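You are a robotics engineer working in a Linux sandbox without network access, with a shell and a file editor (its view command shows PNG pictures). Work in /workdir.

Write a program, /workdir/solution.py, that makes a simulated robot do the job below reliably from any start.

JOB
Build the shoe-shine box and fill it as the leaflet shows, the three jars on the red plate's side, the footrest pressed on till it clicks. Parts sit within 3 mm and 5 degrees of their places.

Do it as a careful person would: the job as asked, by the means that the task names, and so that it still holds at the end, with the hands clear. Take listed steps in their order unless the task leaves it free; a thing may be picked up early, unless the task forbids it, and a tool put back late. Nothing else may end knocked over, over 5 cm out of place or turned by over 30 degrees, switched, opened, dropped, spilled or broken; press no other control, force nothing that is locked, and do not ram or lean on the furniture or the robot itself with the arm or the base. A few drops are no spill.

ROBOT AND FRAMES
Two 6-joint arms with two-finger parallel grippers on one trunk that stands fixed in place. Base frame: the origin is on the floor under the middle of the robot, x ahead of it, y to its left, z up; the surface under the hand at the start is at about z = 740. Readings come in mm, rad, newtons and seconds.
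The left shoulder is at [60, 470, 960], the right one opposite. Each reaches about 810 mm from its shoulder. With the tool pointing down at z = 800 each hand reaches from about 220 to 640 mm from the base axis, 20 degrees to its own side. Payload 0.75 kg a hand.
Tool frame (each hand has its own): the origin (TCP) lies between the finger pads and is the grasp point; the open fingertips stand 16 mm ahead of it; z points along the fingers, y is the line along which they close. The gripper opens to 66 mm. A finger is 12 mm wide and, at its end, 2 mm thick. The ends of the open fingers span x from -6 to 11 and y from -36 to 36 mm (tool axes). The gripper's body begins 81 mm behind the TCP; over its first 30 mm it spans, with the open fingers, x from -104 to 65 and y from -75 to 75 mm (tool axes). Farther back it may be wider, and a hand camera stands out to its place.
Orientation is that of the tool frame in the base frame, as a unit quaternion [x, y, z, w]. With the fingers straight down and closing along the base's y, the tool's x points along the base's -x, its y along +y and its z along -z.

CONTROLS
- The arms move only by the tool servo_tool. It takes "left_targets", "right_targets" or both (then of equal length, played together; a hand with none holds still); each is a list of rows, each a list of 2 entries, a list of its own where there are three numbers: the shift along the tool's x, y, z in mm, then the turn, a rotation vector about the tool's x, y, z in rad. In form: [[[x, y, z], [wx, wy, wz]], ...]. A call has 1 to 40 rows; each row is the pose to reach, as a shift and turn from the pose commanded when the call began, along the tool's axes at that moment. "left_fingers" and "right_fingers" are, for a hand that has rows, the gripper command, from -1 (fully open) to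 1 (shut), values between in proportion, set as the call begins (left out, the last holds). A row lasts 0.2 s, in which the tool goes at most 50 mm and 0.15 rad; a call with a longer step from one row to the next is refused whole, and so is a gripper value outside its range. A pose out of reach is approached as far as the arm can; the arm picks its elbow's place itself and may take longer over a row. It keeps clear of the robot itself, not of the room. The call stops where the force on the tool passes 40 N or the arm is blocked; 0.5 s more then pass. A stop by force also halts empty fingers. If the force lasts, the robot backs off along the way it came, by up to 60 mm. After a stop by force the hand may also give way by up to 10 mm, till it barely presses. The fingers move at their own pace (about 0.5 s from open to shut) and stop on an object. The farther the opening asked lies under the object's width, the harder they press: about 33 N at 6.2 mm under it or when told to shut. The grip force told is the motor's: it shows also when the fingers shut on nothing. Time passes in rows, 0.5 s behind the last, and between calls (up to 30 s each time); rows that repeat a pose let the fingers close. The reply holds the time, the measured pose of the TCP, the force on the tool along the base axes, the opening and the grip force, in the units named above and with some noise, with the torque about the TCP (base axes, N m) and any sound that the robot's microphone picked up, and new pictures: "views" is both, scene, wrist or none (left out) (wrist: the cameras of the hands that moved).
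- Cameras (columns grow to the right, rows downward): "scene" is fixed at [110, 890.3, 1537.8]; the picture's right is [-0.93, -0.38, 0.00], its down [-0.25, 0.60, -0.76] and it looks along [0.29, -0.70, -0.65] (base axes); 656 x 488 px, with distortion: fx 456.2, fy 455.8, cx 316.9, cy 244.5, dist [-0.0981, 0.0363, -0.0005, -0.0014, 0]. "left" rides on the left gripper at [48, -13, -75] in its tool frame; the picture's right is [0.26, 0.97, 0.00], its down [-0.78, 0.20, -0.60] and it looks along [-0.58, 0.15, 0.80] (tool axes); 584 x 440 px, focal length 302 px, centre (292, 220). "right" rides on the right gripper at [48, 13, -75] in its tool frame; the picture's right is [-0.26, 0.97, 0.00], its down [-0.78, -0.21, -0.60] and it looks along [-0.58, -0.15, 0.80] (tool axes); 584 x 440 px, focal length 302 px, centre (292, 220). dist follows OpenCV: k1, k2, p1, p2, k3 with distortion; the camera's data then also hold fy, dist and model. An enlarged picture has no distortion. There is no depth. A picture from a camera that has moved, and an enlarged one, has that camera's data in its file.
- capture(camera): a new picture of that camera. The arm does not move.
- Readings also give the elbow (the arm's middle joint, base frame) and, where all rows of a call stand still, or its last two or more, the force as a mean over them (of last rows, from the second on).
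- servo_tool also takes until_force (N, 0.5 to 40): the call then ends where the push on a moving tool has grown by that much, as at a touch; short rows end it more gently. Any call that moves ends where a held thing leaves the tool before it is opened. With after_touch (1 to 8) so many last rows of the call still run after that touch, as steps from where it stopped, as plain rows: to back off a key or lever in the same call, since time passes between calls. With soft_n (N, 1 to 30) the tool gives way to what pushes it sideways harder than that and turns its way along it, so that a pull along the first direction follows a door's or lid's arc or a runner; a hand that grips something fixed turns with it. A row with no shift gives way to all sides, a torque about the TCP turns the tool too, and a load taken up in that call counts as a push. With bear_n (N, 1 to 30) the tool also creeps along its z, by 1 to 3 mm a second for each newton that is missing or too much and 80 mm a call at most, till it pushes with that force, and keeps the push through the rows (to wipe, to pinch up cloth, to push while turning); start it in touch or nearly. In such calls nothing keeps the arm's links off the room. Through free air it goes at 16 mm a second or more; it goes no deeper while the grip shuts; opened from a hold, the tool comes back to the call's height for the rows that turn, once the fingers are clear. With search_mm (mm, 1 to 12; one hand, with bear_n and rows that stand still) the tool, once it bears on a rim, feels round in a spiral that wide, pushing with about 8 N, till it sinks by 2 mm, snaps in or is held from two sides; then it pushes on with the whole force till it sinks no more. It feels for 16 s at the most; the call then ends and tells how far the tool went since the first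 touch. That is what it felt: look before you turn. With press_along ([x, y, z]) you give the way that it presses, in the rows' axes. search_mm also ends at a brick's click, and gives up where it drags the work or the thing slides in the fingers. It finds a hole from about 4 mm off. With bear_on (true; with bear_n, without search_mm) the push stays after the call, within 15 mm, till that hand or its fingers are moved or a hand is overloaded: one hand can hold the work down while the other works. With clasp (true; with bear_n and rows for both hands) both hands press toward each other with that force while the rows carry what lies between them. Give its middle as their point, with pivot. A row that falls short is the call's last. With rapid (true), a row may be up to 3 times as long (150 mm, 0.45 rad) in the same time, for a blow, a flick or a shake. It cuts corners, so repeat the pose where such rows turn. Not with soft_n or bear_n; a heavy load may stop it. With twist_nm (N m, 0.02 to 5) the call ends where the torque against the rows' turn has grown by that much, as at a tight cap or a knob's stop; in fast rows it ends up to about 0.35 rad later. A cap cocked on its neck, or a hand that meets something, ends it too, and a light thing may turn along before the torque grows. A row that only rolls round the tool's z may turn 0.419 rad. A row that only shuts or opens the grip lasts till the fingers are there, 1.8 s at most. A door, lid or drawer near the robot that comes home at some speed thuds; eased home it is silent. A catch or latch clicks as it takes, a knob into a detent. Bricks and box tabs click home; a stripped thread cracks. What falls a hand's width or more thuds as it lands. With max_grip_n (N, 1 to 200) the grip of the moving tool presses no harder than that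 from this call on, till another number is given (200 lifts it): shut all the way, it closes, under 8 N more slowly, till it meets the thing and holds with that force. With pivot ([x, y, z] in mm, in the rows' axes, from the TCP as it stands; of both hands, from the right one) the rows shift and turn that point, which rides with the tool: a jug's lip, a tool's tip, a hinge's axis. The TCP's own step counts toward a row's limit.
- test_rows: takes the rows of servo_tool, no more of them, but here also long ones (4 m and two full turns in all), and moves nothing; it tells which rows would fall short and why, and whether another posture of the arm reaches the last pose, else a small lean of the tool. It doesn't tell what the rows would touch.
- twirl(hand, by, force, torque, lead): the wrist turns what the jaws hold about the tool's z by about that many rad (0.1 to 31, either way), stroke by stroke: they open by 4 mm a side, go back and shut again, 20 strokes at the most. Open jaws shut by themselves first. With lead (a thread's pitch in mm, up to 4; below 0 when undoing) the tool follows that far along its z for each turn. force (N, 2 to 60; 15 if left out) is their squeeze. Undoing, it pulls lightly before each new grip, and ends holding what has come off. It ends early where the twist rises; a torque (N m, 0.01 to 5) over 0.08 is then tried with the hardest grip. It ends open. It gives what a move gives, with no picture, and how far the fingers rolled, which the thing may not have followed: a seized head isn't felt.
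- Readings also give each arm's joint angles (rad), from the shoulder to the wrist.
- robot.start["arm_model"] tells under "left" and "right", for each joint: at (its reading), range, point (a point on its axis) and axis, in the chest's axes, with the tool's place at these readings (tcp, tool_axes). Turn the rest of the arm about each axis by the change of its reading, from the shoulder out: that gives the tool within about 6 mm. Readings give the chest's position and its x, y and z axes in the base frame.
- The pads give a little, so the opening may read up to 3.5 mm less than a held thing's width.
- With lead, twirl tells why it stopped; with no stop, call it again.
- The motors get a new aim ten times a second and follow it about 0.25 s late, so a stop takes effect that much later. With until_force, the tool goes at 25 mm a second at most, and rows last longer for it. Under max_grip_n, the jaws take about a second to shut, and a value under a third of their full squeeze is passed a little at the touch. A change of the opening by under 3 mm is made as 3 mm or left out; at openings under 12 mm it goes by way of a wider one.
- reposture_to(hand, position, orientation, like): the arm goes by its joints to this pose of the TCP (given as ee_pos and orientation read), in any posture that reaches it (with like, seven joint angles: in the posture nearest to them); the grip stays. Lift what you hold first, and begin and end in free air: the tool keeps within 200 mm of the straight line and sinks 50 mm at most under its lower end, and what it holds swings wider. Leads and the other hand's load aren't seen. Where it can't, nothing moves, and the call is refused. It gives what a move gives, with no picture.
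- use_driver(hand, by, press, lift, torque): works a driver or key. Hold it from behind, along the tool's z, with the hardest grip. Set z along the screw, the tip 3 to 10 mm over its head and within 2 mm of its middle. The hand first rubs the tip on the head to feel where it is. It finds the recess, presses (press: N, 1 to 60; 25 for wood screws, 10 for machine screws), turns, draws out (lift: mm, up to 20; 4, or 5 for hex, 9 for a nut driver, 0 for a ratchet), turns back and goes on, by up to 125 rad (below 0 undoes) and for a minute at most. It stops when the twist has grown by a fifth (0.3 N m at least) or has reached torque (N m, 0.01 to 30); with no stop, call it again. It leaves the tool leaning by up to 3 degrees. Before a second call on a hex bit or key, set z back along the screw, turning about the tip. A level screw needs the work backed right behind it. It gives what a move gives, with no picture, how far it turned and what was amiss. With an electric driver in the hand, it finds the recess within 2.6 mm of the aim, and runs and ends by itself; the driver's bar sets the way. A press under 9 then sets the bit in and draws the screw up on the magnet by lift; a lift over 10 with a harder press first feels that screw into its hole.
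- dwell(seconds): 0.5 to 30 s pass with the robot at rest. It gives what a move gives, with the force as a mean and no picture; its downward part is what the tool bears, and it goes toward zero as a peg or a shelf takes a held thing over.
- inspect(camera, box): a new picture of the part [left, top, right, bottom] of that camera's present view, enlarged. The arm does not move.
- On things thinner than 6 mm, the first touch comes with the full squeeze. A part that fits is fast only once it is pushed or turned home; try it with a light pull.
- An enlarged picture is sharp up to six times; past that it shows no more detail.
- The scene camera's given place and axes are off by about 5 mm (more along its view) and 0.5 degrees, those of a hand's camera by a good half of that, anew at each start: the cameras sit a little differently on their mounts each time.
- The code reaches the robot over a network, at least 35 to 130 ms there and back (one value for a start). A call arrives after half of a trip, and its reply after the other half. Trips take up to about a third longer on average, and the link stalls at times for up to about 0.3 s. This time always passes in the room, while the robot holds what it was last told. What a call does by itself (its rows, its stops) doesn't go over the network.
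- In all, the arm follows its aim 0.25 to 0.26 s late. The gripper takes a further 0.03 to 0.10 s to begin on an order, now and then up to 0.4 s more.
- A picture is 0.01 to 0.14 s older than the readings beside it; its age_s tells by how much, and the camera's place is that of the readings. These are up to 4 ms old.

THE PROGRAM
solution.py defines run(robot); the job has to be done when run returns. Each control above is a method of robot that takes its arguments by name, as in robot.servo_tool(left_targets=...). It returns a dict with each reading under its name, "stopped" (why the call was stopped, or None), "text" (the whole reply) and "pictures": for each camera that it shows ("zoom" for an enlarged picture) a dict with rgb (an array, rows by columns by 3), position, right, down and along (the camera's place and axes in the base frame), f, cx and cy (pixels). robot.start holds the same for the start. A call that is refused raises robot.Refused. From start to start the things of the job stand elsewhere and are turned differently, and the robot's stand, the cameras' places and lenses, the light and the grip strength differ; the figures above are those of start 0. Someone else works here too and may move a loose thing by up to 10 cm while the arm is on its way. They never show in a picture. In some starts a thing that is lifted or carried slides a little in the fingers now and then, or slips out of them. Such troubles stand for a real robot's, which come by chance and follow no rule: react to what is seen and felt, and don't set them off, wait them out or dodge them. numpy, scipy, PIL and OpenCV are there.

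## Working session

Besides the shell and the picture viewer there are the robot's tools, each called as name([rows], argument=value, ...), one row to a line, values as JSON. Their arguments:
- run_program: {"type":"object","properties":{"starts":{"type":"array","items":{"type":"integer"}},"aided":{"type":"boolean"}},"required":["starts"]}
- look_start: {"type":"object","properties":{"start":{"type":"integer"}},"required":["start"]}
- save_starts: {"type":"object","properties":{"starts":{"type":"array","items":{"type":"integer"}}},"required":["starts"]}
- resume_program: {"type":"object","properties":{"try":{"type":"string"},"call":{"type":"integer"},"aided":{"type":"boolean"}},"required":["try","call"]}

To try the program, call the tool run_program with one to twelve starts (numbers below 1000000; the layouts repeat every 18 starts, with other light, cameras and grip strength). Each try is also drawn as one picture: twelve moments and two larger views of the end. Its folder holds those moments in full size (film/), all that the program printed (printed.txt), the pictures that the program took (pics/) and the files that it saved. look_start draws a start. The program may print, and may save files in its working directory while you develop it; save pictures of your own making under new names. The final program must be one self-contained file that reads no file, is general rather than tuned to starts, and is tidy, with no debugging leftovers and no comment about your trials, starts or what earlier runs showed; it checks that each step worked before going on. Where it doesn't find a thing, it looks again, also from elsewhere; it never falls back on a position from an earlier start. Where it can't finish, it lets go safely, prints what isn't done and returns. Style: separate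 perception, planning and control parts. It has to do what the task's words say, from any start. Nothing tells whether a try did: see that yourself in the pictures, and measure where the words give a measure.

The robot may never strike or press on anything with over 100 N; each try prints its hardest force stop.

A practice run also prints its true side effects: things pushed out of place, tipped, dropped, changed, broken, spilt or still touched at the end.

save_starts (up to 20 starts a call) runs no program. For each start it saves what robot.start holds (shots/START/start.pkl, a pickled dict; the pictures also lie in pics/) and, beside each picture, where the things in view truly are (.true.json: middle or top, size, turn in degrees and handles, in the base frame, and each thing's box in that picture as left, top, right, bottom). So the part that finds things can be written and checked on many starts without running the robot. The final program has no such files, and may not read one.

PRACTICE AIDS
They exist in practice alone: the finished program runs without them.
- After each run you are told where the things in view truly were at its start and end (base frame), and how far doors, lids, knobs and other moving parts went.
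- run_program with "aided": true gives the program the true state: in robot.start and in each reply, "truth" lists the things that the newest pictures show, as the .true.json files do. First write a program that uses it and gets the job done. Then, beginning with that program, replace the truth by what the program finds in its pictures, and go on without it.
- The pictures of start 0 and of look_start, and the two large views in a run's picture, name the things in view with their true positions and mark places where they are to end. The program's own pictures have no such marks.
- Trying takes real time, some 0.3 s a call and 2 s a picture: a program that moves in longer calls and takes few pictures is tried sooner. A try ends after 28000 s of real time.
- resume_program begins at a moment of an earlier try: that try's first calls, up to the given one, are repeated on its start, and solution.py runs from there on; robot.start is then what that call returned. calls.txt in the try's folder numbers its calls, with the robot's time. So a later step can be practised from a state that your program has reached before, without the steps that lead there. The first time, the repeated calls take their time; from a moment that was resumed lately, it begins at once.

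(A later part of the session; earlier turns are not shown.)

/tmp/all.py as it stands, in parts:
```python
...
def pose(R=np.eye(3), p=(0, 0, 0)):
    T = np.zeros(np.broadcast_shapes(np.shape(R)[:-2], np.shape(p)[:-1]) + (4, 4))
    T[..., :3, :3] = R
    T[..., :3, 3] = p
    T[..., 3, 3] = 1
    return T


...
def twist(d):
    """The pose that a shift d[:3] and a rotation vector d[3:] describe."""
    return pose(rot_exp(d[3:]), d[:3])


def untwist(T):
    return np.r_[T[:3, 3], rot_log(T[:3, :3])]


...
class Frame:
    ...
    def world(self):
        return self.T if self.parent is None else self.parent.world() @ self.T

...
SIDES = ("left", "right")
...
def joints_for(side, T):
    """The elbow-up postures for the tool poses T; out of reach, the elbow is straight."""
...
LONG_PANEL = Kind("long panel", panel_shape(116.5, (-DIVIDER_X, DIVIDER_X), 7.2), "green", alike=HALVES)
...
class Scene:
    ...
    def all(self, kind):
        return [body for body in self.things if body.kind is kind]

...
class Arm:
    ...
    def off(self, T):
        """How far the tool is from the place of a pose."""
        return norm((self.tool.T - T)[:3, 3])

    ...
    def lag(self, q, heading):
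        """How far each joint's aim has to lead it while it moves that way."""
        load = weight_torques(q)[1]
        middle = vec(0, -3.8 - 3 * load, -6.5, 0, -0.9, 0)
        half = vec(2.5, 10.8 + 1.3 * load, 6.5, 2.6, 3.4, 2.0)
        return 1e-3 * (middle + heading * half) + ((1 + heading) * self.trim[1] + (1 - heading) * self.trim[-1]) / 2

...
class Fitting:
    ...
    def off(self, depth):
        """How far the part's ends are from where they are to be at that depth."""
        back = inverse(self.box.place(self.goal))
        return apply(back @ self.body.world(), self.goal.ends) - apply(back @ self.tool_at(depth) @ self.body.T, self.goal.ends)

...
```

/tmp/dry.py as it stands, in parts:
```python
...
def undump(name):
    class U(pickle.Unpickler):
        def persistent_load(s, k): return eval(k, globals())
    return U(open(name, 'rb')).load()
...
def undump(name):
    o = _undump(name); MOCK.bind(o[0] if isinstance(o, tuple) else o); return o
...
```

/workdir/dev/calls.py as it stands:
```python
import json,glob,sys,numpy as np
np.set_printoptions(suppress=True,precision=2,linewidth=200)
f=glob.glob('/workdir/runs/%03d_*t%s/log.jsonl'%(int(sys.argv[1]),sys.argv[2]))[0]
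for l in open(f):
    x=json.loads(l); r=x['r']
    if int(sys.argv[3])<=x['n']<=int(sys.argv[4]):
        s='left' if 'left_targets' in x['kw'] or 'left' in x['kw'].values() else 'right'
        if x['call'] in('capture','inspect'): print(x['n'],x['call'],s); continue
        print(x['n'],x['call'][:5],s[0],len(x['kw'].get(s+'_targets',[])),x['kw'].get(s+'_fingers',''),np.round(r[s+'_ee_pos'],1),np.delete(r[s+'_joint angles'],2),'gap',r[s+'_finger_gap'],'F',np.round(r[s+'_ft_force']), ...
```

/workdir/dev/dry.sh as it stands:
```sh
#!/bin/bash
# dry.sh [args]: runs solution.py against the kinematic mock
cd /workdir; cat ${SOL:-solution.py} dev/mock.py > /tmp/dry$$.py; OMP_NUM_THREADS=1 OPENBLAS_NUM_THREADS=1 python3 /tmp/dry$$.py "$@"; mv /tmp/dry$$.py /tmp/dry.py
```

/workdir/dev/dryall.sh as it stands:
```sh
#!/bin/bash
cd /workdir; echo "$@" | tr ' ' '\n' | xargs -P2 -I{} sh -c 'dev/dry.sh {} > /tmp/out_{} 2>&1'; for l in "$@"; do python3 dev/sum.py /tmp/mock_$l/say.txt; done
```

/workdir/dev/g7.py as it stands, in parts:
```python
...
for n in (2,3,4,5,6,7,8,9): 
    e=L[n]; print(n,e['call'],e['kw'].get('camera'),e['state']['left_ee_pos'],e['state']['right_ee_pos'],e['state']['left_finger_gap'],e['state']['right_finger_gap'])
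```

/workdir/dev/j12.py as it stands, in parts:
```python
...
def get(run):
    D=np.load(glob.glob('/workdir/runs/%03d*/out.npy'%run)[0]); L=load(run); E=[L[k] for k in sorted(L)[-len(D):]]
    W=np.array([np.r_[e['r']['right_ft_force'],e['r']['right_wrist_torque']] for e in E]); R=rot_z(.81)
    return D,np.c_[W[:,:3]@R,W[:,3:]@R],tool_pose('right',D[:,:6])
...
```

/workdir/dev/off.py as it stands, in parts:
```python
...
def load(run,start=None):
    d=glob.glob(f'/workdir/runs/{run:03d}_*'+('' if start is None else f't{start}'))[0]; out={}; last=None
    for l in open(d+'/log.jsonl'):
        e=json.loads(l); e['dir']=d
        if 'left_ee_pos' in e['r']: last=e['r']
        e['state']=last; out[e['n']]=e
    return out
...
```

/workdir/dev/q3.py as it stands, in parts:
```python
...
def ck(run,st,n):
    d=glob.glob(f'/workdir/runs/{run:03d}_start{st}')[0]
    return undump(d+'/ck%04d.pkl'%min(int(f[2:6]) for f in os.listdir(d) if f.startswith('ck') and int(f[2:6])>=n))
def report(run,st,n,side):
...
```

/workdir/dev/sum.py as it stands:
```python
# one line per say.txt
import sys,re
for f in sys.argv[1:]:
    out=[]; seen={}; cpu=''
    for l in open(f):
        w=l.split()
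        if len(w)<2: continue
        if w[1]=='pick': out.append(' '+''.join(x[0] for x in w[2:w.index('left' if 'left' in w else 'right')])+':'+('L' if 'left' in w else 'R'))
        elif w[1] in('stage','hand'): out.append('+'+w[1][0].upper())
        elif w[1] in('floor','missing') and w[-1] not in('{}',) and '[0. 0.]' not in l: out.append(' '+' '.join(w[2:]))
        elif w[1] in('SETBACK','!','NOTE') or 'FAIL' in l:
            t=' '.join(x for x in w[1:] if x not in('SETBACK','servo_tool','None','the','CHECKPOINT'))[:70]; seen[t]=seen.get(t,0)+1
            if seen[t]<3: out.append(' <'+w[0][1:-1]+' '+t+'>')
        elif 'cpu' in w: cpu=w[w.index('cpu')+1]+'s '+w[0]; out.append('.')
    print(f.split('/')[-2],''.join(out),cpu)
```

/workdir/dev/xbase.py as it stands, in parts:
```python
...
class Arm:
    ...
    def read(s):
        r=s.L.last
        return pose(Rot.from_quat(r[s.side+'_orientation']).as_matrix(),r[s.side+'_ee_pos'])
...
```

```bash
cd /workdir; cat dev/mock.py; grep -E "^\[2(3[0-9]|4[0-9]|5[0-3])\] long" /tmp/mock_13/see.txt | cut -c1-150; ls /tmp/mock_13 | tail -12
```

```text
# ---- dev only: a kinematic stand-in for the robot; seeing always succeeds
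class Mock:
    class Refused(Exception): pass
    def __init__(s): s.start = {'t': 0}; s.t = 0; s.M = None
    def bind(s, M):
        s.M = M; s.q = {a.side: a.q.copy() for a in M.arms}; s.gap = {a.side: a.gap for a in M.arms}
        s.C = {a.side: None if a.command is None else a.command.copy() for a in M.arms}
    def reply(s):
        r = dict(t=s.t, stopped=None, pictures={}, text='')
        for k in SIDES:
            T = tool_pose(k, s.q[k]); r.update({k + '_ee_pos': T[:3, 3], k + '_orientation': Rotation.from_matrix(T[:3, :3]).as_quat(), k + '_joint angles': np.insert(s.q[k], 2, 0), k + '_finger_gap': s.gap[k], k + '_ft_force': [0, 0, 0]})
        return r
    def reposture_to(s, hand, position, orientation, like): s.C[hand] = pose(Rotation.from_quat(orientation).as_matrix(), position); return s.reply()
    def servo_tool(s, **kw):
        for a in s.M.arms:
            rows = kw.get(a.side + '_targets')
            if not rows: continue
            assert len(rows) <= 40; s.t += .5 + .2 * len(rows); last = np.eye(4)
            for r in rows:
                T = twist(np.ravel(r)); d = untwist(inverse(last) @ T); last = T
                assert norm(d[:3]) <= 50 and norm(d[3:]) <= .15, d
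                aim = joints_for(a.side, s.C[a.side] @ T); s.q[a.side] = np.clip(s.q[a.side], aim - a.lag(aim, np.ones(6)), aim - a.lag(aim, -np.ones(6)))
                h = a.held
                if h is not None:
                    F = s.M.scene.floor.world(); W = a.tool.true_pose(s.q[a.side]) @ h.T; L = inverse(F) @ W; low = apply(W, np.vstack(h.shape.corners))[:, 2].min()
                    low -= F[2, 3] - (0 if (np.abs(L[:2, 3]) < (145, 98)).all() else 20)
                    if getattr(s.M, 'transfer', None):
                        L = inverse(s.M.transfer.goal.T) @ L
                        if norm(L[:2, 3]) < 8 and not h.kind.round: low = L[2, 3]
                    if low < 2 and h.kind is FOOTREST and norm(L[:2, 3]) < 8: s.M.rig.clicks += 1
                    if low < 0: s.q[a.side] = a.tool.readings_for(shift(z=-low) @ a.tool.true_pose(s.q[a.side]))
            s.C[a.side] = s.C[a.side] @ last
            f = kw.get(a.side + '_fingers')
            if f is not None:
                line = apply(a.tool.T, [(x, y, z) for y in np.arange(-33, 33.1, .5) for z in (0, 7, 14) for x in (-4, 3, 9)]); w = 0
                for b in s.M.scene.things:
                    ins = b.shape.distance(apply(inverse(b.world()), line)).reshape(-1, 9).min(1) < 0
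                    if ins.any(): w = max(w, np.ptp(np.flatnonzero(ins)) * .5 - 1)
                s.gap[a.side] = max((1 - f) * 33, min(w, s.gap[a.side]))
        return s.reply()
    def dwell(s, **kw): return s.reply()
    def capture(s, camera, box=None):
        p = dict(rgb=np.full((440, 584, 3), 128, np.uint8), f=FOCAL, cx=292, cy=220); return dict(pictures={camera: p, 'zoom': p})
    inspect = capture
class _Seen: support, count, strain = .8, 100, 1.
Scene.check_turn = lambda *a: True
def _mock_see(self, body, picture, slack=None, starts=(), least=0.):
    e = Edges(picture, body, self.things, body)
    if len(e) < 10: return None
    self.belief.update(body, picture.camera, inverse(picture.camera.world()) @ body.world(), e.promise()); return _Seen
Scene.see = _mock_see
def _plate(self):
    if (self.scene.floor.world()[0, 1] < 0) != (sys.argv[1:] == ['12']): self.belief.turn(self.scene.floor, pose(rot_z(np.pi)))
Scout.find_plate = _plate
Builder.take_stock = lambda *a, **k: None
def _norecover(self, e, n): raise RuntimeError(str(e))
Builder.recover = _norecover
_undump = undump
def undump(name):
    o = _undump(name); MOCK.bind(o[0] if isinstance(o, tuple) else o); return o
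cv2.imwrite = lambda *a: None
if __name__ == '__main__':
    MOCK = Mock(); os.makedirs('/tmp/mock%d' % os.getpid()); os.chdir('/tmp/mock%d' % os.getpid()); run(MOCK); print(open('say.txt').read()); os.system('rm -rf /tmp/mock_%s; mv /tmp/mock%d /tmp/mock_%s' % (''.join(sys.argv[1:]), os.getpid(), ''.join(sys.argv[1:])))
ck0032.pkl
ck0063.pkl
ck0121.pkl
ck0178.pkl
ck0219.pkl
ck0253.pkl
log.jsonl
say.txtgrep: /tmp/mock_13/see.txt: No such file or directory
```

```bash
cd /workdir; python3 - <<'E'
import json,numpy as np
for l in open('/tmp/mock_13/log.jsonl'):
    x=json.loads(l); r=x['r']
    if x['n']>=236: print(x['n'],x['call'],{k:(len(v) if 'targets' in k else v) for k,v in x['kw'].items() if k!='box'},np.round(r.get('left_ee_pos',0)),r.get('left_finger_gap'))
E
cat > dev/q8.py <<'E'
exec(open('/workdir/dev/off.py').read())
class R: n=0
REC=R()
M=undump('/tmp/mock_13/ck0253.pkl')
for b in M.scene.all(LONG_PANEL)+[M.scene.floor]: print(untwist(b.world()),b.seat is not None)
E
python3 dev/q8.py
```

```text
236 inspect {'camera': 'right'} 0 None
237 servo_tool {'left_targets': 13} [341. 183. 780.] 9.0
238 inspect {'camera': 'right'} 0 None
239 servo_tool {'left_targets': 2} [341. 183. 777.] 9.0
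240 servo_tool {'left_targets': 4} [341. 183. 773.] 9.0
241 servo_tool {'left_targets': 3} [341. 183. 773.] 9.0
242 servo_tool {'left_targets': 2} [341. 183. 773.] 9.0
243 servo_tool {'left_fingers': 0.303, 'left_targets': 3} [341. 183. 773.] 23.001
244 servo_tool {'left_targets': 9} [336. 184. 818.] 23.001
245 servo_tool {'right_targets': 17} [336. 184. 818.] 23.001
246 servo_tool {'left_targets': 10} [469. 190. 806.] 23.001
247 capture {'camera': 'left'} 0 None
248 servo_tool {'left_targets': 4} [467. 190. 801.] 23.001
249 servo_tool {'left_targets': 11} [447. 191. 768.] 23.001
250 capture {'camera': 'left'} 0 None
251 servo_tool {'left_fingers': 1.0, 'left_targets': 3} [447. 191. 768.] 14.5
252 servo_tool {'left_fingers': 0.303, 'left_targets': 3} [447. 191. 768.] 23.001
253 servo_tool {'left_targets': 8} [470. 190. 806.] 23.001
[375.92  29.7  760.16  -0.     0.    -1.57] True
[445.98 192.04 739.95   0.    -0.    -0.  ] False
[453.93  29.8  759.94  -0.     0.    -1.57] False
```

```bash
cd /workdir; sed -i 's/for y in np.arange(-33, 33.1, .5) for z/for y in np.arange(-s.gap[a.side] \/ 2 - 1, s.gap[a.side] \/ 2 + 1.1, .5) for z/' dev/mock.py; mkdir -p /tmp/old; for l in 1 2 4 13 14 16 5 11; do cp /tmp/mock_$l/say.txt /tmp/old/$l.txt; done; cp solution.py /tmp/sol_a.py; SOL=/tmp/sol_a.py timeout 3000 dev/dryall.sh 1 2 4 13 14 16 5 11 > /tmp/dryall.txt 2>&1 &
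sleep 570
```

```text
(no output)
```

```bash
cd /workdir; for i in $(seq 50); do pgrep -f dryall.sh >/dev/null || break; sleep 10; done; cat /tmp/dryall.txt
```

```text
mock_1  cp:R. cp:R+S cp:L. cp:R+S cp:L. cp:R+S cp:R. lp:L. lp:L+S lp:L+S lp:L. sp:L. sp:L+S sp:R. d:L. d:L. hb:L. r:L. r:R. bj:R. bj:R+S bj:L. wj:R. b:R+S b:L. b:L. c:R. f:R <869 footrest does not sit right> 171s [837]
mock_2  cp:R. cp:R. cp:R+S cp:L. cp:R+S cp:L. lp:L. lp:L+S lp:L. sp:L. sp:L+S sp:R. d:L. d:L. hb:L. r:L. r:L. bj:R. bj:R+S bj:L. wj:R. b:R+S b:L. b:R+S b:L. c:R. f:R <839 footrest does not sit right> 191s [807]
mock_4  move [-21.65 12.5 ] 1 cp:R. cp:R. cp:R. cp:R+S cp:L. lp:L. lp:L+S lp:L. sp:L. sp:L+S sp:R. d:L. d:L+S d:R. hb:L. r:R. r:L. bj:R. bj:R. wj:R. b:R+S b:L. b:R. c:R. f:R <843 footrest does not sit right> 316s [811]
mock_13  cp:R. cp:R. cp:R+S cp:L. cp:R+S cp:L. lp:L. lp:L+S lp:L. sp:L. sp:L+S sp:R. d:L. d:L. hb:L. r:L. r:L+S r:R. bj:R. bj:R. wj:R. b:R+S b:L. b:R+S b:L. c:R. f:R <825 footrest does not sit right> 323s [793]
mock_14  move [-21.65 12.5 ] 1 cp:R. cp:R. cp:R+S cp:L. cp:R+S cp:L. lp:L. lp:L+S lp:L. sp:L. sp:L+S sp:R. d:L. d:L. hb:L. r:R. r:L. bj:R. wj:R. <691 NOTE aside can> bj:R. b:R+S b:L. b:R+S b:L. c:R. f:R <896 footrest does not sit right> 413s [864]
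mock_16  move [-34.64 20. ] 1 cp:L. cp:R. cp:R. cp:R+S cp:L. lp:L. lp:L+S lp:L. sp:L. sp:L. d:L. d:L. hb:L. r:L. r:L. bj:R. bj:R+S bj:L. wj:R. b:R+S b:L. c:R. b:R+S b:L. f:R <844 footrest does not sit right> 411s [812]
mock_5  cp:R. cp:L. cp:R. cp:R+S cp:L. lp:L. lp:L+S lp:L. sp:L. sp:L. d:L. d:L. hb:L. r:L. r:L. bj:R. bj:R+S bj:L. wj:R. b:R+S b:L. b:L. c:R. f:L <765 footrest does not sit right> 212s [733]
mock_11  cp:R. cp:R+S cp:L. cp:R. cp:R+S cp:L. lp:L. lp:L+S lp:L. sp:L. sp:L. d:L. d:L. hb:L. r:L. r:L. bj:R. bj:R+S bj:L. wj:R. b:R+S b:L. b:R+S b:L. c:R. f:R+S f:L. 247s [842]
```

run_program(starts=[37,49,52])

```text
start 37: the program ran to its end; ended at 2086 s after 1117 calls; force stops 0; side effects: none; picture: runs/031_start37/film.png
truly, at the start (base frame, mm): box floor middle [505.0, 80.0, 750.0], turned -90.0 degrees; long green panel middle [512.0, 484.0, 769.0], turned 5.0 degrees; short green panel middle [519.0, 405.0, 769.0], turned 5.0 degrees; slotted divider middle [526.0, 325.0, 769.0], turned 5.0 degrees; brown rail middle [349.0, 306.0, 746.0], turned -167.0 degrees; long green panel middle [515.0, 445.0, 769.0], turned 5.0 degrees; short green panel middle [522.0, 365.0, 769.0], turned 5.0 degrees; slotted divider middle [529.0, 285.0, 769.0], turned 5.0 degrees; brown rail middle [349.0, -68.0, 746.0], turned -12.0 degrees; handle board middle [509.0, 524.0, 813.0], turned 5.0 degrees; corner post middle [606.0, -107.0, 775.0], turned -23.0 degrees; corner post middle [522.0, -116.0, 775.0], turned -98.0 degrees; corner post middle [445.0, -270.0, 780.0], turned -90.0 degrees; corner post middle [659.0, -426.0, 775.0], turned -122.0 degrees; black cream jar middle [551.0, -428.0, 771.0], turned -22.0 degrees; brown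 cream jar middle [667.0, -200.0, 771.0], turned 93.0 degrees
truly, at the end (base frame, mm): box floor middle [505.0, 80.0, 750.0], turned -90.0 degrees; long green panel middle [584.0, 79.0, 783.0], turned 90.0 degrees; short green panel middle [505.0, 205.0, 783.0], turned 180.0 degrees; slotted divider middle [505.0, 40.0, 783.0], turned 0.0 degrees; brown rail middle [505.0, 205.0, 812.0], turned 90.0 degrees; long green panel middle [427.0, 80.0, 783.0], turned -90.0 degrees; short green panel middle [505.0, -45.0, 783.0], turned 0.0 degrees; slotted divider middle [505.0, 120.0, 783.0], turned 0.0 degrees; brown rail middle [505.0, -45.0, 812.0], turned -90.0 degrees; handle board middle [505.0, 79.0, 827.0], turned -90.0 degrees; corner post middle [427.0, 205.0, 783.0], turned -91.0 degrees; corner post middle [427.0, -45.0, 783.0], turned 0.0 degrees; corner post middle [583.0, 205.0, 783.0], turned -178.0 degrees; black cream jar middle [466.0, 159.0, 791.0], turned -82.0 degrees; brown cream jar middle [465.0, 78.0, 791.0], turned 62.0 degrees; white cream jar middle [466.0, 1.0, 791.0], turned -155.0 degrees
The box is built and filled.

start 49: the program ran to its end; ended at 2028 s after 1103 calls; force stops 0; side effects: none; picture: runs/031_start49/film.png
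truly, at the start (base frame, mm): box floor middle [455.0, 30.0, 750.0], turned -90.0 degrees; long green panel middle [449.0, 447.0, 769.0], turned -1.0 degrees; short green panel middle [448.0, 367.0, 769.0], turned -1.0 degrees; slotted divider middle [447.0, 287.0, 769.0], turned -1.0 degrees; brown rail middle [300.0, 201.0, 746.0], turned -16.0 degrees; long green panel middle [448.0, 407.0, 769.0], turned -1.0 degrees; short green panel middle [447.0, 327.0, 769.0], turned -1.0 degrees; slotted divider middle [447.0, 247.0, 769.0], turned -1.0 degrees; brown rail middle [297.0, -15.0, 746.0], turned 6.0 degrees; handle board middle [449.0, 487.0, 813.0], turned -1.0 degrees; corner post middle [451.0, -154.0, 754.0], turned 126.0 degrees; corner post middle [716.0, -309.0, 775.0], turned -90.0 degrees; corner post middle [582.0, -372.0, 775.0], turned -122.0 degrees; corner post middle [571.0, -474.0, 775.0], turned 66.0 degrees; black cream jar middle [484.0, -434.0, 771.0], turned 85.0 degrees; brown cream jar middle [568.0, -222.0, 771.0], turned -73.0 degrees
truly, at the end (base frame, mm): box floor middle [455.0, 30.0, 750.0], turned -90.0 degrees; long green panel middle [534.0, 29.0, 783.0], turned 90.0 degrees; short green panel middle [456.0, -95.0, 783.0], turned -1.0 degrees; slotted divider middle [456.0, -10.0, 783.0], turned 180.0 degrees; brown rail middle [456.0, 157.0, 819.0], turned 91.0 degrees; long green panel middle [377.0, 30.0, 783.0], turned -90.0 degrees; short green panel middle [457.0, 155.0, 783.0], turned 180.0 degrees; slotted divider middle [457.0, 70.0, 783.0], turned 180.0 degrees; brown rail middle [455.0, -95.0, 812.0], turned -91.0 degrees; handle board middle [456.0, 29.0, 827.0], turned -90.0 degrees; corner post middle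 [535.0, 155.0, 783.0], turned 180.0 degrees; corner post middle [379.0, 155.0, 783.0], turned -91.0 degrees; black cream jar middle [418.0, 110.0, 791.0], turned 10.0 degrees; brown cream jar middle [418.0, 30.0, 791.0], turned -13.0 degrees; white cream jar middle [417.0, -50.0, 791.0], turned -80.0 degrees; blue cleaner bottle middle [495.0, 111.0, 811.0], turned 133.0 degrees
The box is built and filled.

start 52: the program ran to its end; ended at 2123 s after 1102 calls; force stops 0; side effects: none; picture: runs/031_start52/film.png
truly, at the start (base frame, mm): box floor middle [509.0, 70.0, 750.0], turned -93.0 degrees; long green panel middle [459.0, 484.0, 769.0], turned 0.0 degrees; short green panel middle [459.0, 404.0, 769.0], turned 0.0 degrees; slotted divider middle [459.0, 324.0, 769.0], turned 0.0 degrees; brown rail middle [292.0, 322.0, 746.0], turned -12.0 degrees; long green panel middle [459.0, 444.0, 769.0], turned 0.0 degrees; short green panel middle [459.0, 364.0, 769.0], turned 0.0 degrees; slotted divider middle [459.0, 284.0, 769.0], turned 0.0 degrees; brown rail middle [304.0, 110.0, 746.0], turned 18.0 degrees; handle board middle [459.0, 524.0, 813.0], turned 0.0 degrees; corner post middle [477.0, -163.0, 775.0], turned -164.0 degrees; corner post middle [486.0, -317.0, 754.0], turned -74.0 degrees; corner post middle [306.0, -29.0, 775.0], turned -10.0 degrees; corner post middle [501.0, -235.0, 775.0], turned 58.0 degrees; black cream jar middle [690.0, -137.0, 771.0], turned 23.0 degrees; brown cream jar middle [582.0, -216.0, 771.0], turned 89.0 degrees
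truly, at the end (base frame, mm): box floor middle [445.0, 96.0, 750.0], turned -90.0 degrees; long green panel middle [524.0, 95.0, 783.0], turned 90.0 degrees; short green panel middle [446.0, -29.0, 783.0], turned 0.0 degrees; slotted divider middle [446.0, 135.0, 783.0], turned 0.0 degrees; brown rail middle [445.0, -29.0, 812.0], turned -90.0 degrees; long green panel middle [367.0, 96.0, 783.0], turned -90.0 degrees; short green panel middle [446.0, 221.0, 783.0], turned 180.0 degrees; slotted divider middle [446.0, 55.0, 783.0], turned 0.0 degrees; brown rail middle [446.0, 221.0, 812.0], turned 90.0 degrees; handle board middle [446.0, 95.0, 827.0], turned -90.0 degrees; corner post middle [523.0, -29.0, 783.0], turned 90.0 degrees; corner post middle [524.0, 221.0, 783.0], turned 180.0 degrees; corner post middle [368.0, 221.0, 783.0], turned -90.0 degrees; corner post middle [367.0, -29.0, 783.0], turned 0.0 degrees; black cream jar middle [405.0, 176.0, 791.0], turned 54.0 degrees; brown cream jar middle [407.0, 96.0, 791.0], turned 148.0 degrees
The box is built and filled.
```

```bash
cd /workdir; for s in 37 49 52; do python3 dev/sum.py runs/031_start$s/say.txt; grep final runs/031_start$s/say.txt | tail -1 | sed "s/[(),']//g"; done; awk '/pick rail/{f=1} /pick (bl|br|wh)/{f=0} f' runs/031_start49/say.txt | cut -c1-190; grep " rail" runs/031_start49/see.txt | tail -22 | cut -c1-150
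```

```text
031_start37  {'leaflet': 1} cp:R. cp:R+S cp:L. cp:R+S cp:L. cp:R+S cp:R. lp:L. lp:L+S lp:L+S lp:L. sp:L. sp:L+S sp:R. d:L. d:L. hb:L. r:L. r:R. bj:R. bj:R+S bj:L. wj:R. b:R+S b:L <935 brush has slid in fingers>+S b:L. b:L. c:R. f:R <1093 ! {'heard': 'snap'}>. 349s [1098]
[1116] final [corne 0.7/0.9 corne 0.4/0.5 corne 0.4/0.4 corne 0.5/0.2 long  0.8/0.2 long  0.6/0.4 short 0.6/0.4 short 0.3/0.1 divid 0.5/0.1 divid 0.3/0.1 handl 0.4/0.1 rail 1.0/0.4 rail 0.4/0.3 brown 2.2/0.1 black 1.2/0.0 white 0.9/0.0 brush 1.0/0.0 bottl 2.0/0.0 can 2.2/0.1 footr 0.2/0.2]
031_start49  cp:R. cp:R. cp:R+S cp:L. cp:R+S cp:L. lp:L. lp:L+S lp:L. sp:L. sp:L+S sp:R. d:L. d:L. hb:L. r:L. r:R. bj:R. bj:R. wj:R. b:R+S b:L. b:R+S b:L. c:R. f:R <1059 footrest does not go in> <1076 ! {'heard': 'snap'}>. 347s [1083]
[1102] final [corne 0.4/1.2 corne 1.4/0.2 corne 1.2/0.7 corne 0.7/0.3 long  1.0/0.2 long  0.7/0.2 short 0.5/0.2 short 0.8/0.6 divid 0.3/0.4 divid 0.5/0.2 handl 0.8/0.2 rail 3.0/2.0 rail 0.6/0.2 brown 0.7/0.0 black 0.3/0.0 white 0.4/0.1 brush 0.3/0.0 bottl 1.6/0.1 can 1.3/0.1 footr 1.4/1.2]
031_start52  move [-34.64 20. ] 1 <89 box floor is not where it was> cp:L. cp:R. cp:R. cp:R+S cp:L. lp:L. lp:L+S lp:L. sp:L. sp:L. d:L. d:L. hb:L. r:L. r:L. bj:R. bj:R. wj:R. b:R+S b:L. c:R. b:R+S b:L. bj:L. f:R <1078 ! {'heard': 'snap'}>. 532s [1083]
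[1101] final [corne 0.4/0.4 corne 0.3/0.6 corne 0.7/0.3 corne 1.1/0.4 long  0.9/0.5 long  0.9/0.6 short 0.3/0.1 short 0.7/0.6 divid 0.2/0.2 divid 0.2/0.2 handl 0.3/0.1 rail 0.2/0.3 rail 0.6/0.4 brown 0.3/0.1 black 1.4/0.0 white 0.1/0.0 brush 0.5/0.1 bottl 1.4/0.1 can 0.3/0.0 footr 0.9/0.7]
[642] pick rail left [31.64  0.   19.23 -0.   -2.88 -0.  ]
[655] place
[665]    hover 0 [-0.6 -0.8  0.5 -0.6 -0.1 -0.2] aside [0. 0. 0. 0.] lean [-0.6  0.2  0.6  0.4]
[666]    at [ 0.2 -0.3  6.4  0.2  0.2  6.2]
[667] rail [ 0.2 -0.3  6.5  0.2  0.2  6.2] [ 0.7 -0.5  2.3] hand [ 26.7   0.2  26.6 177.4  -0.5  23.3]
[670]    at [ 1.2 -0.8  0.4  1.2 -0.8  0.9]
[671] rail [ 0.8 -0.8  0.4  0.8 -0.8  0.4] [-2.6  0.7 11.2] hand [ 26.4   0.1  26.7 177.5  -0.4  23.6]
[675] left True 0.9 mm 0.3 deg
[675] CHECKPOINT rail[ 0.6 -0.3  0.2 -0.1 -0.  -0. ] cpu 222 t=1182
[675] pick rail right [-31.64   0.    19.23   3.11  -0.     0.41]
[689] place
[700]    hover 0 [-0.3 -0.3 -1.6 -0.3 -0.5 -2. ] aside [0. 0. 0. 0.] lean [-1.2 -0.5 -0.3 -1. ]
[701]    at [-0.9 -0.2  6.3 -0.9 -1.3  6.4]
[702] rail [-0.8 -0.1  6.3 -0.8 -1.3  6. ] [1.3 0.5 3.3] hand [  27.3    0.1   26.6 -177.5   -1.2  -23.6]
[705]    at [-0.3  0.6 -0.5 -0.3 -0.  -0.4]
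[706] rail [-0.6  0.7 -0.4 -0.6 -0.2 -0.5] [ 1.   1.6 13. ] hand [  27.     0.1   26.5 -177.6   -1.2  -23.7]
[710] left True 0.5 mm 1.0 deg
[710] CHECKPOINT rail[-0.4  0.1 -0.2  0.1  0.1 -0.6] cpu 226 t=1244
[691] rail OK 0.86 n 65 s 1.2 [-0.1 -0.  -0. ] [-0.1 -0.   0. ] sd [0.3 0.1 0.4] [0.4 0.2 0. ]
[694] rail OK 0.72 n 94 s 2.1 [ 0.5 -0.1  0.3] [0.  0.2 0. ] sd [0.3 0.2 0.4] [0.3 0.1 0.1]
[697] rail OK 0.67 n 88 s 1.7 [0.4 0.3 0.1] [ 0.1 -0.3  0.1] sd [0.5 0.2 1.3] [0.3 2.5 0.1]
[699] rail OK 0.76/0.77 n 92 s 4.7 [ 0.1 -0.1 -0.5] [ 0.3  0.3 -0.1] sd [0.1 0.2 0.2] [0.2 0.1 0.1]
[702] rail OK 0.80 n 92 s 1.1 [ 0.2 -0.  -0.2] [ 0.2  0.1 -0. ] sd [0.5 0.2 1.3] [0.2 2.5 0.1]
[706] rail OK 0.72 n 90 s 1.1 [-0.3 -0.1 -0.1] [-0.1  0.1 -0.1] sd [0.5 0.2 1.3] [0.2 2.5 0.2]
[710] rail OK 0.73 n 94 s 0.6 [ 0.1 -0.2 -0. ] [ 0.1  0.3 -0.5] sd [1.  1.  0.7] [1.8 1.2 1.2]
[974] rail OK 0.93 n 52 s 2.3 [-0.1 -0.2  0.4] [-0.1 -0.   0.4] sd [0.4 0.4 0.2] [0.4 0.2 0.3]
[974] rail OK 0.74 n 54 s 2.7 [-0.1  0.3 -0.3] [-0.  -0.1 -0. ] sd [0.1 0.1 0.2] [0.3 0.1 0.1]
[974] rail OK 0.78 n 42 s 0.7 [ 0.  0. -0.] [0.1 0.  0. ] sd [0.1 0.1 0.2] [0.3 0.1 0. ]
[974] rail OK 0.74 n 26 s 0.7 [ 0. -0.  0.] [ 0. -0.  0.] sd [0.1 0.1 0.1] [0.3 0.1 0. ]
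[974] rail OK 0.79 n 67 s 1.0 [-0.1  0.4 -0. ] [-0. -0.  0.] sd [0.3 0.4 0.2] [0.4 0.2 0.4]
[974] rail OK 0.89 n 44 s 1.2 [-0.1 -0.1  0.1] [ 0.1 -0.   0. ] sd [0.2 0.2 0.2] [0.4 0.2 0.1]
[974] rail OK 0.78 n 35 s 0.4 [ 0. -0. -0.] [-0.1  0.  -0. ] sd [0.1 0.1 0.2] [0.4 0.1 0.1]
[974] rail OK 0.74 n 40 s 0.5 [ 0. -0. -0.] [-0.1  0.  -0. ] sd [0.1 0.1 0.2] [0.3 0.1 0.1]
[1102] rail OK 0.91 n 50 s 2.7 [ 0.1 -0.2 -0.1] [-0.  0. -0.] sd [0.1 0.1 0.1] [0.3 0.1 0. ]
[1102] rail OK 0.76 n 46 s 1.4 [ 0.1 -0.1  0.1] [-0. -0.  0.] sd [0.1 0.1 0.1] [0.3 0.1 0. ]
[1102] rail OK 0.71 n 27 s 0.5 [-0.  -0.   0.1] [ 0. -0. -0.] sd [0.1 0.1 0.2] [0.3 0.1 0. ]
[1102] rail MOVED 0.36/0.53 n 63 s 3.2 [-2.1  2.9 -0.2] [ 0.3 -0.4  1.8] sd [0.1 0.1 0.2] [0.3 0.1 0.1]
[1102] rail NO 0.13/0.20 n 35 s 1.1 [ 2.9 -2.2  0.1] [-0.3  0.4 -1.5] sd [0.3 0.2 0.4] [0.7 0.2 0.1]
[1102] rail OK 0.72/0.82 n 40 s 4.5 [ 1.2 -0.2  1.1] [ 0.2 -0.1  0.1] sd [0.3 0.2 0.4] [0.7 0.2 0.1]
[1102] rail NO 0.47/0.50 n 33 s 1.7 [ 0.7 -2.5 -0.6] [ 0.3  0.8 -3. ] sd [0.2 0.2 0.3] [0.6 0.2 0.1]
```

```bash
cd /workdir; awk '/pick footrest/{f=1} f' runs/031_start49/say.txt | cut -c1-165; python3 dev/calls.py 31 49 1000 1083 | grep -v -E "inspect|capture" | cut -c1-130 | grep " r "
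```

```text
[974] pick footrest right [ 5.43  0.   22.1  -0.   -2.62 -0.  ]
[986] place
[1002]    hover 6 [ 0.3 -0.4 -1.3  0.3 -0.5 -0.9] aside [0. 0. 0. 0.] lean [0.  0.4 0.  0.3]
[1005]    at [-1.2  2.5  9.  -1.2  2.7  8.4]
[1006] footrest [-1.   1.3  8.7 -1.   1.7  8.8] [ 5.1  3.1 12.3] hand [ -7.1  -1.5  22.9  -0.  149.5   1.4]
[1011]    hover 4 [ 0.3  0.4 -0.7  0.3  0.4 -0.6] aside [0. 0. 0. 0.] lean [0.1 2.4 0.1 2.4]
[1014]    at [-1.9  5.1 11.1 -1.9  4.9  9.9]
[1015] footrest [-1.3  6.6 10.5 -1.3  6.1 10.2] [-1.5 -4.5 10. ] hand [ -7.6  -1.5  22.7  -0.2 148.6   1.3]
[1018]    hover 0 [-0.1  0.1 -0.9 -0.1 -0.1 -0.5] aside [ 0.  -0.3  0.  -0.3] lean [0.1 1.9 0.1 2. ]
[1021]    at [-1.9  3.2 10.  -1.9  3.2  8.8]
[1022] footrest [-2.   2.4  9.3 -2.   2.5  9.4] [ 7.1  4.7 12.4] hand [ -4.9  -3.3  25.6  -0.9 146.9   3.3]
[1024]    hover 1 [ 0.2  0.3 -0.8  0.2  0.3 -0.6] aside [0.4 0.5 0.4 0.5] lean [0.  1.8 0.  2. ]
[1027]    at [-1.8  2.4 10.  -1.8  2.5  9. ]
[1028] footrest [-1.9  2.3  9.2 -1.9  2.2  9.3] [-7.3 -7.4  5.1] hand [ -5.   -3.5  25.9  -1.2 145.7   3.5]
[1034]    hover 5 [ 0.2  0.3 -1.7  0.2  0.6 -1.6] aside [-0.9 -0.2 -0.9 -0.2] lean [0.  1.8 0.  1.9]
[1037]    at [-3.1  4.4  9.9 -3.2  4.2  8.7]
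[1038] footrest [-2.5  2.8  9.4 -2.5  2.7  9.5] [ 7.4  4.8 12.4] hand [ -5.1  -3.7  25.6  -1.5 144.4   3.6]
[1044]    hover 3 [-0.4  0.1 -1.  -0.4  0.2 -1.1] aside [ 1.  -0.6  1.  -0.6] lean [0.  1.9 0.  2. ]
[1047]    at [-1.   4.4 10.9 -1.   4.2  9.8]
[1048] footrest [-0.3  4.8 10.8 -0.3  4.5 10.4] [-0.4 -3.2 10.4] hand [ -9.1  -1.6  21.1  -0.  143.8   0.2]
[1055]    hover 6 [ 0.3 -0.5  0.2  0.3 -0.4  0.1] aside [-0.4  1.4 -0.4  1.4] lean [0.  1.9 0.  2. ]
[1058]    at [-1.7  6.1 10.9 -1.7  5.8  9.7]
[1059] footrest [-1.5  6.2 10.9 -1.5  6.  10.5] [ 0.5 -0.8  9.1] hand [ -9.1  -1.5  20.8  -0.  143.    0.2]
[1059] SETBACK the footrest does not go in
[1060] place
[1073]    hover 3 [ 0.1 -0.   0.   0.1 -0.1  0. ] aside [0. 0. 0. 0.] lean [-0.4 -0.2 -0.4 -0.3]
[1074]    at [ 0.1 -0.3  2.9  0.1 -0.3  2.8]
[1075] footrest [-0.1 -0.3  2.6 -0.1 -0.2  2. ] [-3.5 -2.4  2. ] hand [ -9.1  -0.1  20.9  -0.3 143.2   0.7]
[1076]   ! servo_tool None {'heard': 'snap'}
[1076] push 10 [ 0.   5.3 15.4] [9.54 8.05]
[1083] left True 8.8 mm 3.2 deg
[1083] CHECKPOINT footrest[ 2.  -7.3  0.9  1.4 -0.2 -2. ] cpu 347 t=1962
[1102] searched {} [('white jar', array([415.12, -49.88, 760.48,  -0.  ,  -0.  ,  -1.58]))]
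[1102] final [('corne', '0.4/1.2'), ('corne', '1.4/0.2'), ('corne', '1.2/0.7'), ('corne', '0.7/0.3'), ('long ', '1.0/0.2'), ('long ', '0.7/0.2'), ('short', '0.5/0.2'
1000 servo r 3  [454.4  27.6 913.1] [0.81 0.82 0.85 0.34 1.1  2.28] gap 52.6 F [4. 4. 1.]  
1001 servo r 4  [452.5  27.5 912.9] [0.81 0.82 0.85 0.33 1.1  2.27] gap 52.6 F [-10. -11.  -3.]  
1002 servo r 4  [454.7  28.1 915.5] [0.81 0.83 0.83 0.33 1.11 2.28] gap 52.6 F [-11. -12.  -3.]  
1003 servo r 5  [456.  29. 914.] [0.81 0.83 0.84 0.33 1.1  2.27] gap 52.6 F [1. 2. 5.]  
1004 servo r 4  [456.7  29.2 913.7] [0.81 0.83 0.84 0.34 1.09 2.26] gap 52.6 F [ 6.  5. 12.]  
1005 servo r 6  [456.9  29.4 913.7] [0.81 0.83 0.85 0.34 1.08 2.25] gap 52.6 F [ 5.  3. 12.]  
1007 servo r 4  [456.5  29.6 914.1] [0.81 0.83 0.84 0.34 1.09 2.26] gap 52.6 F [-8. -6. -2.]  
1008 servo r 4  [457.6  28.9 919.7] [0.81 0.83 0.83 0.34 1.11 2.27] gap 52.6 F [ 0.  2. -4.]  
1009 servo r 4  [457.9  28.4 918.6] [0.8  0.83 0.83 0.34 1.1  2.26] gap 52.6 F [11. 12. -1.]  
1010 servo r 3  [458.6  27.7 916.2] [0.8  0.83 0.84 0.35 1.09 2.26] gap 52.6 F [1. 2. 2.]  
1011 servo r 3  [458.4  27.9 915.7] [0.8  0.83 0.83 0.34 1.1  2.26] gap 52.6 F [-10. -12.  -2.]  
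1012 servo r 5  [460.   29.1 915.2] [0.8  0.83 0.85 0.35 1.08 2.25] gap 52.6 F [ 7.  4. 11.]  
1013 servo r 6  [460.7  29.5 915.4] [0.8  0.82 0.85 0.36 1.07 2.25] gap 52.6 F [ 8.  4. 12.]  
1014 servo r 5  [460.1  29.7 915.2] [0.8  0.82 0.86 0.36 1.06 2.24] gap 52.6 F [-2. -4. 10.]  
1018 servo r 5  [456.7  24.8 916.6] [0.8  0.79 0.9  0.36 1.05 2.23] gap 52.6 F [12. 13. -1.]  
1019 servo r 4  [458.   25.1 915.5] [0.79 0.79 0.93 0.38 1.02 2.21] gap 52.6 F [11. 10.  1.]  
1020 servo r 6  [458.7  25.7 915.4] [0.79 0.79 0.93 0.38 1.01 2.2 ] gap 52.6 F [-1. -4.  6.]  
1021 servo r 6  [457.7  26.  914.9] [0.79 0.78 0.94 0.39 1.01 2.19] gap 52.6 F [ 7.  5. 12.]  
1023 servo r 5  [458.2  23.1 915.9] [0.79 0.78 0.95 0.39 1.   2.19] gap 52.6 F [ 4.  6. -4.]  
1024 servo r 3  [457.8  23.3 916.2] [0.79 0.77 0.95 0.39 1.   2.19] gap 52.6 F [12. 11. -1.]  
1025 servo r 5  [458.7  25.1 915. ] [0.79 0.78 0.96 0.4  0.99 2.17] gap 52.5 F [3. 1. 9.]  
1026 servo r 4  [458.5  25.4 914.8] [0.79 0.77 0.98 0.41 0.96 2.17] gap 52.5 F [ 7.  5. 12.]  
1027 servo r 6  [457.1  25.3 914.8] [0.79 0.77 0.98 0.41 0.97 2.17] gap 52.5 F [-7. -7.  5.]  
1029 servo r 3  [456.4  25.9 916.3] [0.79 0.77 0.97 0.41 0.98 2.17] gap 52.5 F [10. 10. -2.]  
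1030 servo r 3  [456.3  25.6 916.5] [0.79 0.76 0.98 0.41 0.98 2.16] gap 52.5 F [11. 12. -2.]  
1031 servo r 2  [455.4  24.2 915.2] [0.79 0.76 0.99 0.41 0.97 2.16] gap 52.5 F [12. 12. -2.]  
1032 servo r 3  [455.4  24.4 916.4] [0.79 0.76 0.99 0.42 0.97 2.16] gap 52.5 F [-10. -10.  -2.]  
1033 servo r 3  [457.   25.  917.5] [0.79 0.76 0.98 0.42 0.98 2.16] gap 52.5 F [-10. -10.  -2.]  
1034 servo r 3  [457.1  24.2 915.4] [0.79 0.76 0.98 0.41 0.97 2.15] gap 52.5 F [12. 11. -2.]  
1035 servo r 5  [457.   25.7 914.8] [0.79 0.76 0.99 0.43 0.96 2.14] gap 52.5 F [4. 2. 9.]  
1036 servo r 5  [458.7  25.9 914.5] [0.79 0.76 0.99 0.43 0.95 2.14] gap 52.5 F [ 3.  1. 10.]  
1037 servo r 5  [458.8  26.2 914.5] [0.79 0.76 1.   0.44 0.94 2.14] gap 52.5 F [ 7.  5. 12.]  
1041 servo r 4  [455.3  26.9 914.1] [0.78 0.78 0.96 0.46 0.99 2.16] gap 52.5 F [-9. -7. -1.]  
1042 servo r 3  [455.5  27.  913.6] [0.78 0.78 0.96 0.46 1.   2.16] gap 52.5 F [-9. -8. -1.]  
1043 servo r 2  [456.7  28.1 913.8] [0.78 0.79 0.95 0.46 1.   2.16] gap 52.5 F [-10. -10.  -1.]  
1044 servo r 2  [456.7  28.1 913.8] [0.78 0.79 0.95 0.46 1.   2.16] gap 52.5 F [-8. -7. -2.]  
1045 servo r 5  [458.1  28.2 913.6] [0.78 0.79 0.95 0.47 0.99 2.16] gap 52.5 F [-2. -3.  7.]  
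1046 servo r 6  [459.2  29.  913.4] [0.78 0.79 0.95 0.47 0.99 2.15] gap 52.5 F [ 6.  2. 12.]  
1047 servo r 6  [459.3  29.4 913.3] [0.78 0.79 0.96 0.48 0.98 2.15] gap 52.5 F [-0. -3. 10.]  
1049 servo r 3  [456.3  30.  913.6] [0.78 0.8  0.93 0.47 1.01 2.17] gap 52.5 F [-4. -5.  1.]  
1050 servo r 3  [458.   28.5 913.7] [0.78 0.8  0.93 0.47 1.01 2.15] gap 52.5 F [ 5.  5. -4.]  
1051 servo r 3  [458.1  28.5 914.2] [0.78 0.8  0.93 0.47 1.01 2.16] gap 52.5 F [ 3.  3. -4.]  
1052 servo r 2  [458.3  28.5 914.7] [0.78 0.8  0.93 0.47 1.01 2.16] gap 52.5 F [ 4.  5. -3.]  
1053 servo r 2  [458.3  28.6 915.2] [0.78 0.8  0.93 0.47 1.01 2.16] gap 52.5 F [ 5.  3. -3.]  
1054 servo r 3  [457.4  28.7 912.8] [0.78 0.8  0.94 0.48 1.   2.15] gap 52.5 F [4. 4. 6.]  
1055 servo r 3  [458.1  29.1 914.3] [0.78 0.8  0.93 0.48 1.01 2.16] gap 52.5 F [-10.  -8.  -2.]  
1056 servo r 6  [460.8  30.  913. ] [0.77 0.8  0.94 0.49 0.99 2.15] gap 52.5 F [ 6.  2. 11.]  
1057 servo r 6  [461.3  30.5 912.9] [0.77 0.79 0.95 0.5  0.97 2.13] gap 52.5 F [ 7.  4. 13.]  
1058 servo r 6  [460.6  30.5 912.9] [0.77 0.79 0.95 0.5  0.97 2.14] gap 52.5 F [ 0. -1.  9.]  
1060 servo r 9  [458.8  31.9 965.9] [0.78 0.77 0.82 0.45 1.12 2.23] gap 52.5 F [-1. -1. -6.]  
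1061 servo r 3  [454.1  28.7 936. ] [0.78 0.75 0.95 0.48 1.01 2.17] gap 52.5 F [12. 10. -0.]  
1065 servo r 8  [453.8  27.9 922.4] [0.78 0.76 0.98 0.49 0.98 2.13] gap 52.5 F [2. 1. 2.]  
1066 servo r 4  [453.4  28.3 915.7] [0.78 0.77 0.99 0.5  0.97 2.12] gap 52.5 F [-3. -4.  0.]  
1070 servo r 3  [454.3  29.2 915.3] [0.78 0.77 0.99 0.5  0.96 2.12] gap 52.5 F [10.  8. -2.]  
1071 servo r 3  [454.3  28.9 913.2] [0.78 0.77 1.   0.5  0.95 2.12] gap 52.5 F [ 4.  4. -3.]  
1072 servo r 3  [453.4  29.5 914.3] [0.78 0.76 1.   0.5  0.95 2.12] gap 52.5 F [ 8.  8. -3.]  
1073 servo r 3  [453.2  29.1 913.9] [0.78 0.77 1.   0.5  0.96 2.13] gap 52.5 F [-8. -7. -2.]  
1074 servo r 7  [452.7  28.7 905.2] [0.78 0.77 1.02 0.51 0.93 2.1 ] gap 52.5 F [-4. -2.  2.]  
1076 servo r 5  [450.   27.6 903.5] [0.79 0.77 1.01 0.46 0.95 2.13] gap 52.5 F [ 0.  5. 15.] snap 
1077 servo r 2  [450.7  28.3 908.8] [0.79 0.77 0.99 0.45 0.97 2.15] gap 52.5 F [-7. -6. -3.]  
1078 servo r 2  [451.3  28.7 914.4] [0.79 0.77 0.97 0.45 0.99 2.16] gap 52.5 F [-12. -10.  -4.]  
1079 servo r 3 -1 [452.6  29.7 914.8] [0.79 0.77 0.97 0.45 0.98 2.15] gap 66.0 F [ 0. -1.  0.]  
1080 servo r 8  [454.5   4.7 953. ] [0.76 0.67 1.03 0.45 1.03 2.14] gap 66.0 F [10. 10.  0.]  
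```

```bash
cd /workdir; cat > dev/q9.py <<'E'
exec(open('/workdir/dev/off.py').read())
class R: n=0
REC=R()
def aims(run,st,side,n0,n1):
    L=load(run,st); d=L[0]['dir']; k=max(int(f[2:6]) for f in os.listdir(d) if f.startswith('ck') and int(f[2:6])<=n0); M=undump(d+'/ck%04d.pkl'%k); arm=M.arms[SIDES.index(side)]; C=arm.command; out={}
    for n in range(k+1,n1+1):
        e=L[n]; kw=e['kw']
        if e['call']=='reposture_to' and kw['hand']==side: C=pose(Rotation.from_quat(kw['orientation']).as_matrix(),kw['position'])
        if side+'_targets' in kw:
            C=C@twist(np.ravel(kw[side+'_targets'][-1]))
            if n>=n0: out[n]=joints_for(side,C),np.delete(e['r'][side+'_joint angles'],2),e['r']
    return arm,out
if __name__=='__main__':
    for n in (974,1083):
        a=undump('runs/031_start49/ck%04d.pkl'%n).arms[1]; print(n,a.trim[1]*1e3,a.trim[-1]*1e3)
    arm,A=aims(31,49,'right',1070,1080)
    arm.trim={1:np.zeros(6),-1:np.zeros(6)}
    for n,(aim,q,r) in A.items(): print(n,((aim-q)*1e3).round(0),'model mid',(arm.lag(q,np.zeros(6))*1e3).round(0),'half',((arm.lag(q,np.ones(6))-arm.lag(q,np.zeros(6)))*1e3).round(0),r['right_ee_pos'][2],r['right_ft_force'])
    # rise at relax over all runs
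    import re
    for d in sorted(glob.glob('runs/03[01]_*')):
        T=[]
        for f in sorted(glob.glob(d+'/ck*.pkl')):
            M=undump(f); T.append([((a.trim[1]+a.trim[-1])/2)[[1,2,4]]*1e3 for a in M.arms])
        T=np.reshape(T,(len(T),-1)); print(d,'mid trims min',T.min(0).round(0),'max',T.max(0).round(0))
E
python3 dev/q9.py
```

```text
Traceback (most recent call last):
  File "/workdir/dev/q9.py", line 15, in <module>
    a=undump('runs/031_start49/ck%04d.pkl'%n).arms[1]; print(n,a.trim[1]*1e3,a.trim[-1]*1e3)
      ~~~~~~^^^^^^^^^^^^^^^^^^^^^^^^^^^^^^^^^
  File "<string>", line 45, in undump
FileNotFoundError: [Errno 2] No such file or directory: 'runs/031_start49/ck0974.pkl'
```

```bash
cd /workdir; ls runs/031_start49/ck* | tail -3; n=$(ls runs/031_start49/ck* | tail -2 | head -1 | grep -o "ck[0-9]*" | cut -c3- | sed 's/^0*//'); sed -i "s/for n in (974,1083)/for n in ($n,1083)/" dev/q9.py; python3 dev/q9.py
```

```text
runs/031_start49/ck0921.pkl
runs/031_start49/ck0953.pkl
runs/031_start49/ck1083.pkl
953 [ 0.05 -3.09  0.81  1.64  0.78 -2.95] [1.61 1.42 2.6  3.16 0.41 2.51]
1083 [ 0.04 -3.08 -4.29  0.11  0.85  3.18] [0.79 0.25 0.46 2.67 1.36 1.81]
1070 [  5. -55.   2.  -1.  -6.   5.] model mid [  0. -30.  -7.   0.  -1.   0.] half [ 2. 22.  7.  3.  3.  2.] 915.3 [9.7, 8.4, -2.1]
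1071 [  5. -53.  -6.  -1.   2.   1.] model mid [  0. -30.  -7.   0.  -1.   0.] half [ 2. 22.  7.  3.  3.  2.] 913.2 [4.0, 4.3, -3.3]
1072 [  3. -51. -16.   1.  11.   4.] model mid [  0. -30.  -7.   0.  -1.   0.] half [ 2. 22.  7.  3.  3.  2.] 914.3 [7.7, 7.7, -2.6]
1073 [ -1. -13. -11.   2.   2.  -2.] model mid [  0. -30.  -7.   0.  -1.   0.] half [ 2. 22.  7.  3.  3.  2.] 913.9 [-8.3, -7.1, -1.9]
1074 [  3.  -8. -11.   1.   2.   4.] model mid [  0. -30.  -7.   0.  -1.   0.] half [ 2. 22.  7.  3.  3.  2.] 905.2 [-3.5, -2.4, 2.0]
1076 [-12.  13.  20. -35.   7. -21.] model mid [  0. -30.  -7.   0.  -1.   0.] half [ 2. 22.  7.  3.  3.  2.] 903.5 [0.0, 5.3, 15.4]
1077 [  0. -35.  15.  10. -22. -14.] model mid [  0. -30.  -7.   0.  -1.   0.] half [ 2. 22.  7.  3.  3.  2.] 908.8 [-6.7, -6.4, -3.4]
1078 [  1. -33.  13.   8. -19. -11.] model mid [  0. -30.  -7.   0.  -1.   0.] half [ 2. 22.  7.  3.  3.  2.] 914.4 [-12.1, -9.9, -4.4]
1079 [  1. -33.  13.   8. -12.  -6.] model mid [  0. -30.  -7.   0.  -1.   0.] half [ 2. 22.  7.  3.  3.  2.] 914.8 [0.2, -0.9, 0.4]
1080 [ -0. -56.   7.   3.   2.   2.] model mid [  0. -29.  -7.   0.  -1.   0.] half [ 2. 22.  7.  3.  3.  2.] 953.0 [9.5, 10.1, 0.0]
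runs/030_start29 mid trims min [-2. -0. -2. -2. -2. -4.] max [1. 5. 2. 2. 4. 3.]
runs/030_start32 mid trims min [-7.  0. -5. -6. -1. -7.] max [ 2.  8.  3.  3. 11.  2.]
runs/030_start40 mid trims min [-3. -1. -4. -2. -4. -1.] max [2. 8. 2. 4. 2. 5.]
runs/031_start37 mid trims min [-3. -1. -5. -4. -2. -2.] max [1. 7. 3. 2. 4. 3.]
runs/031_start49 mid trims min [-5.  1. -5. -3. -2. -4.] max [ 2. 10.  1.  3.  5.  1.]
runs/031_start52 mid trims min [-5. -2. -8. -2. -6. -2.] max [ 2. 10.  3.  6.  5.  3.]
```

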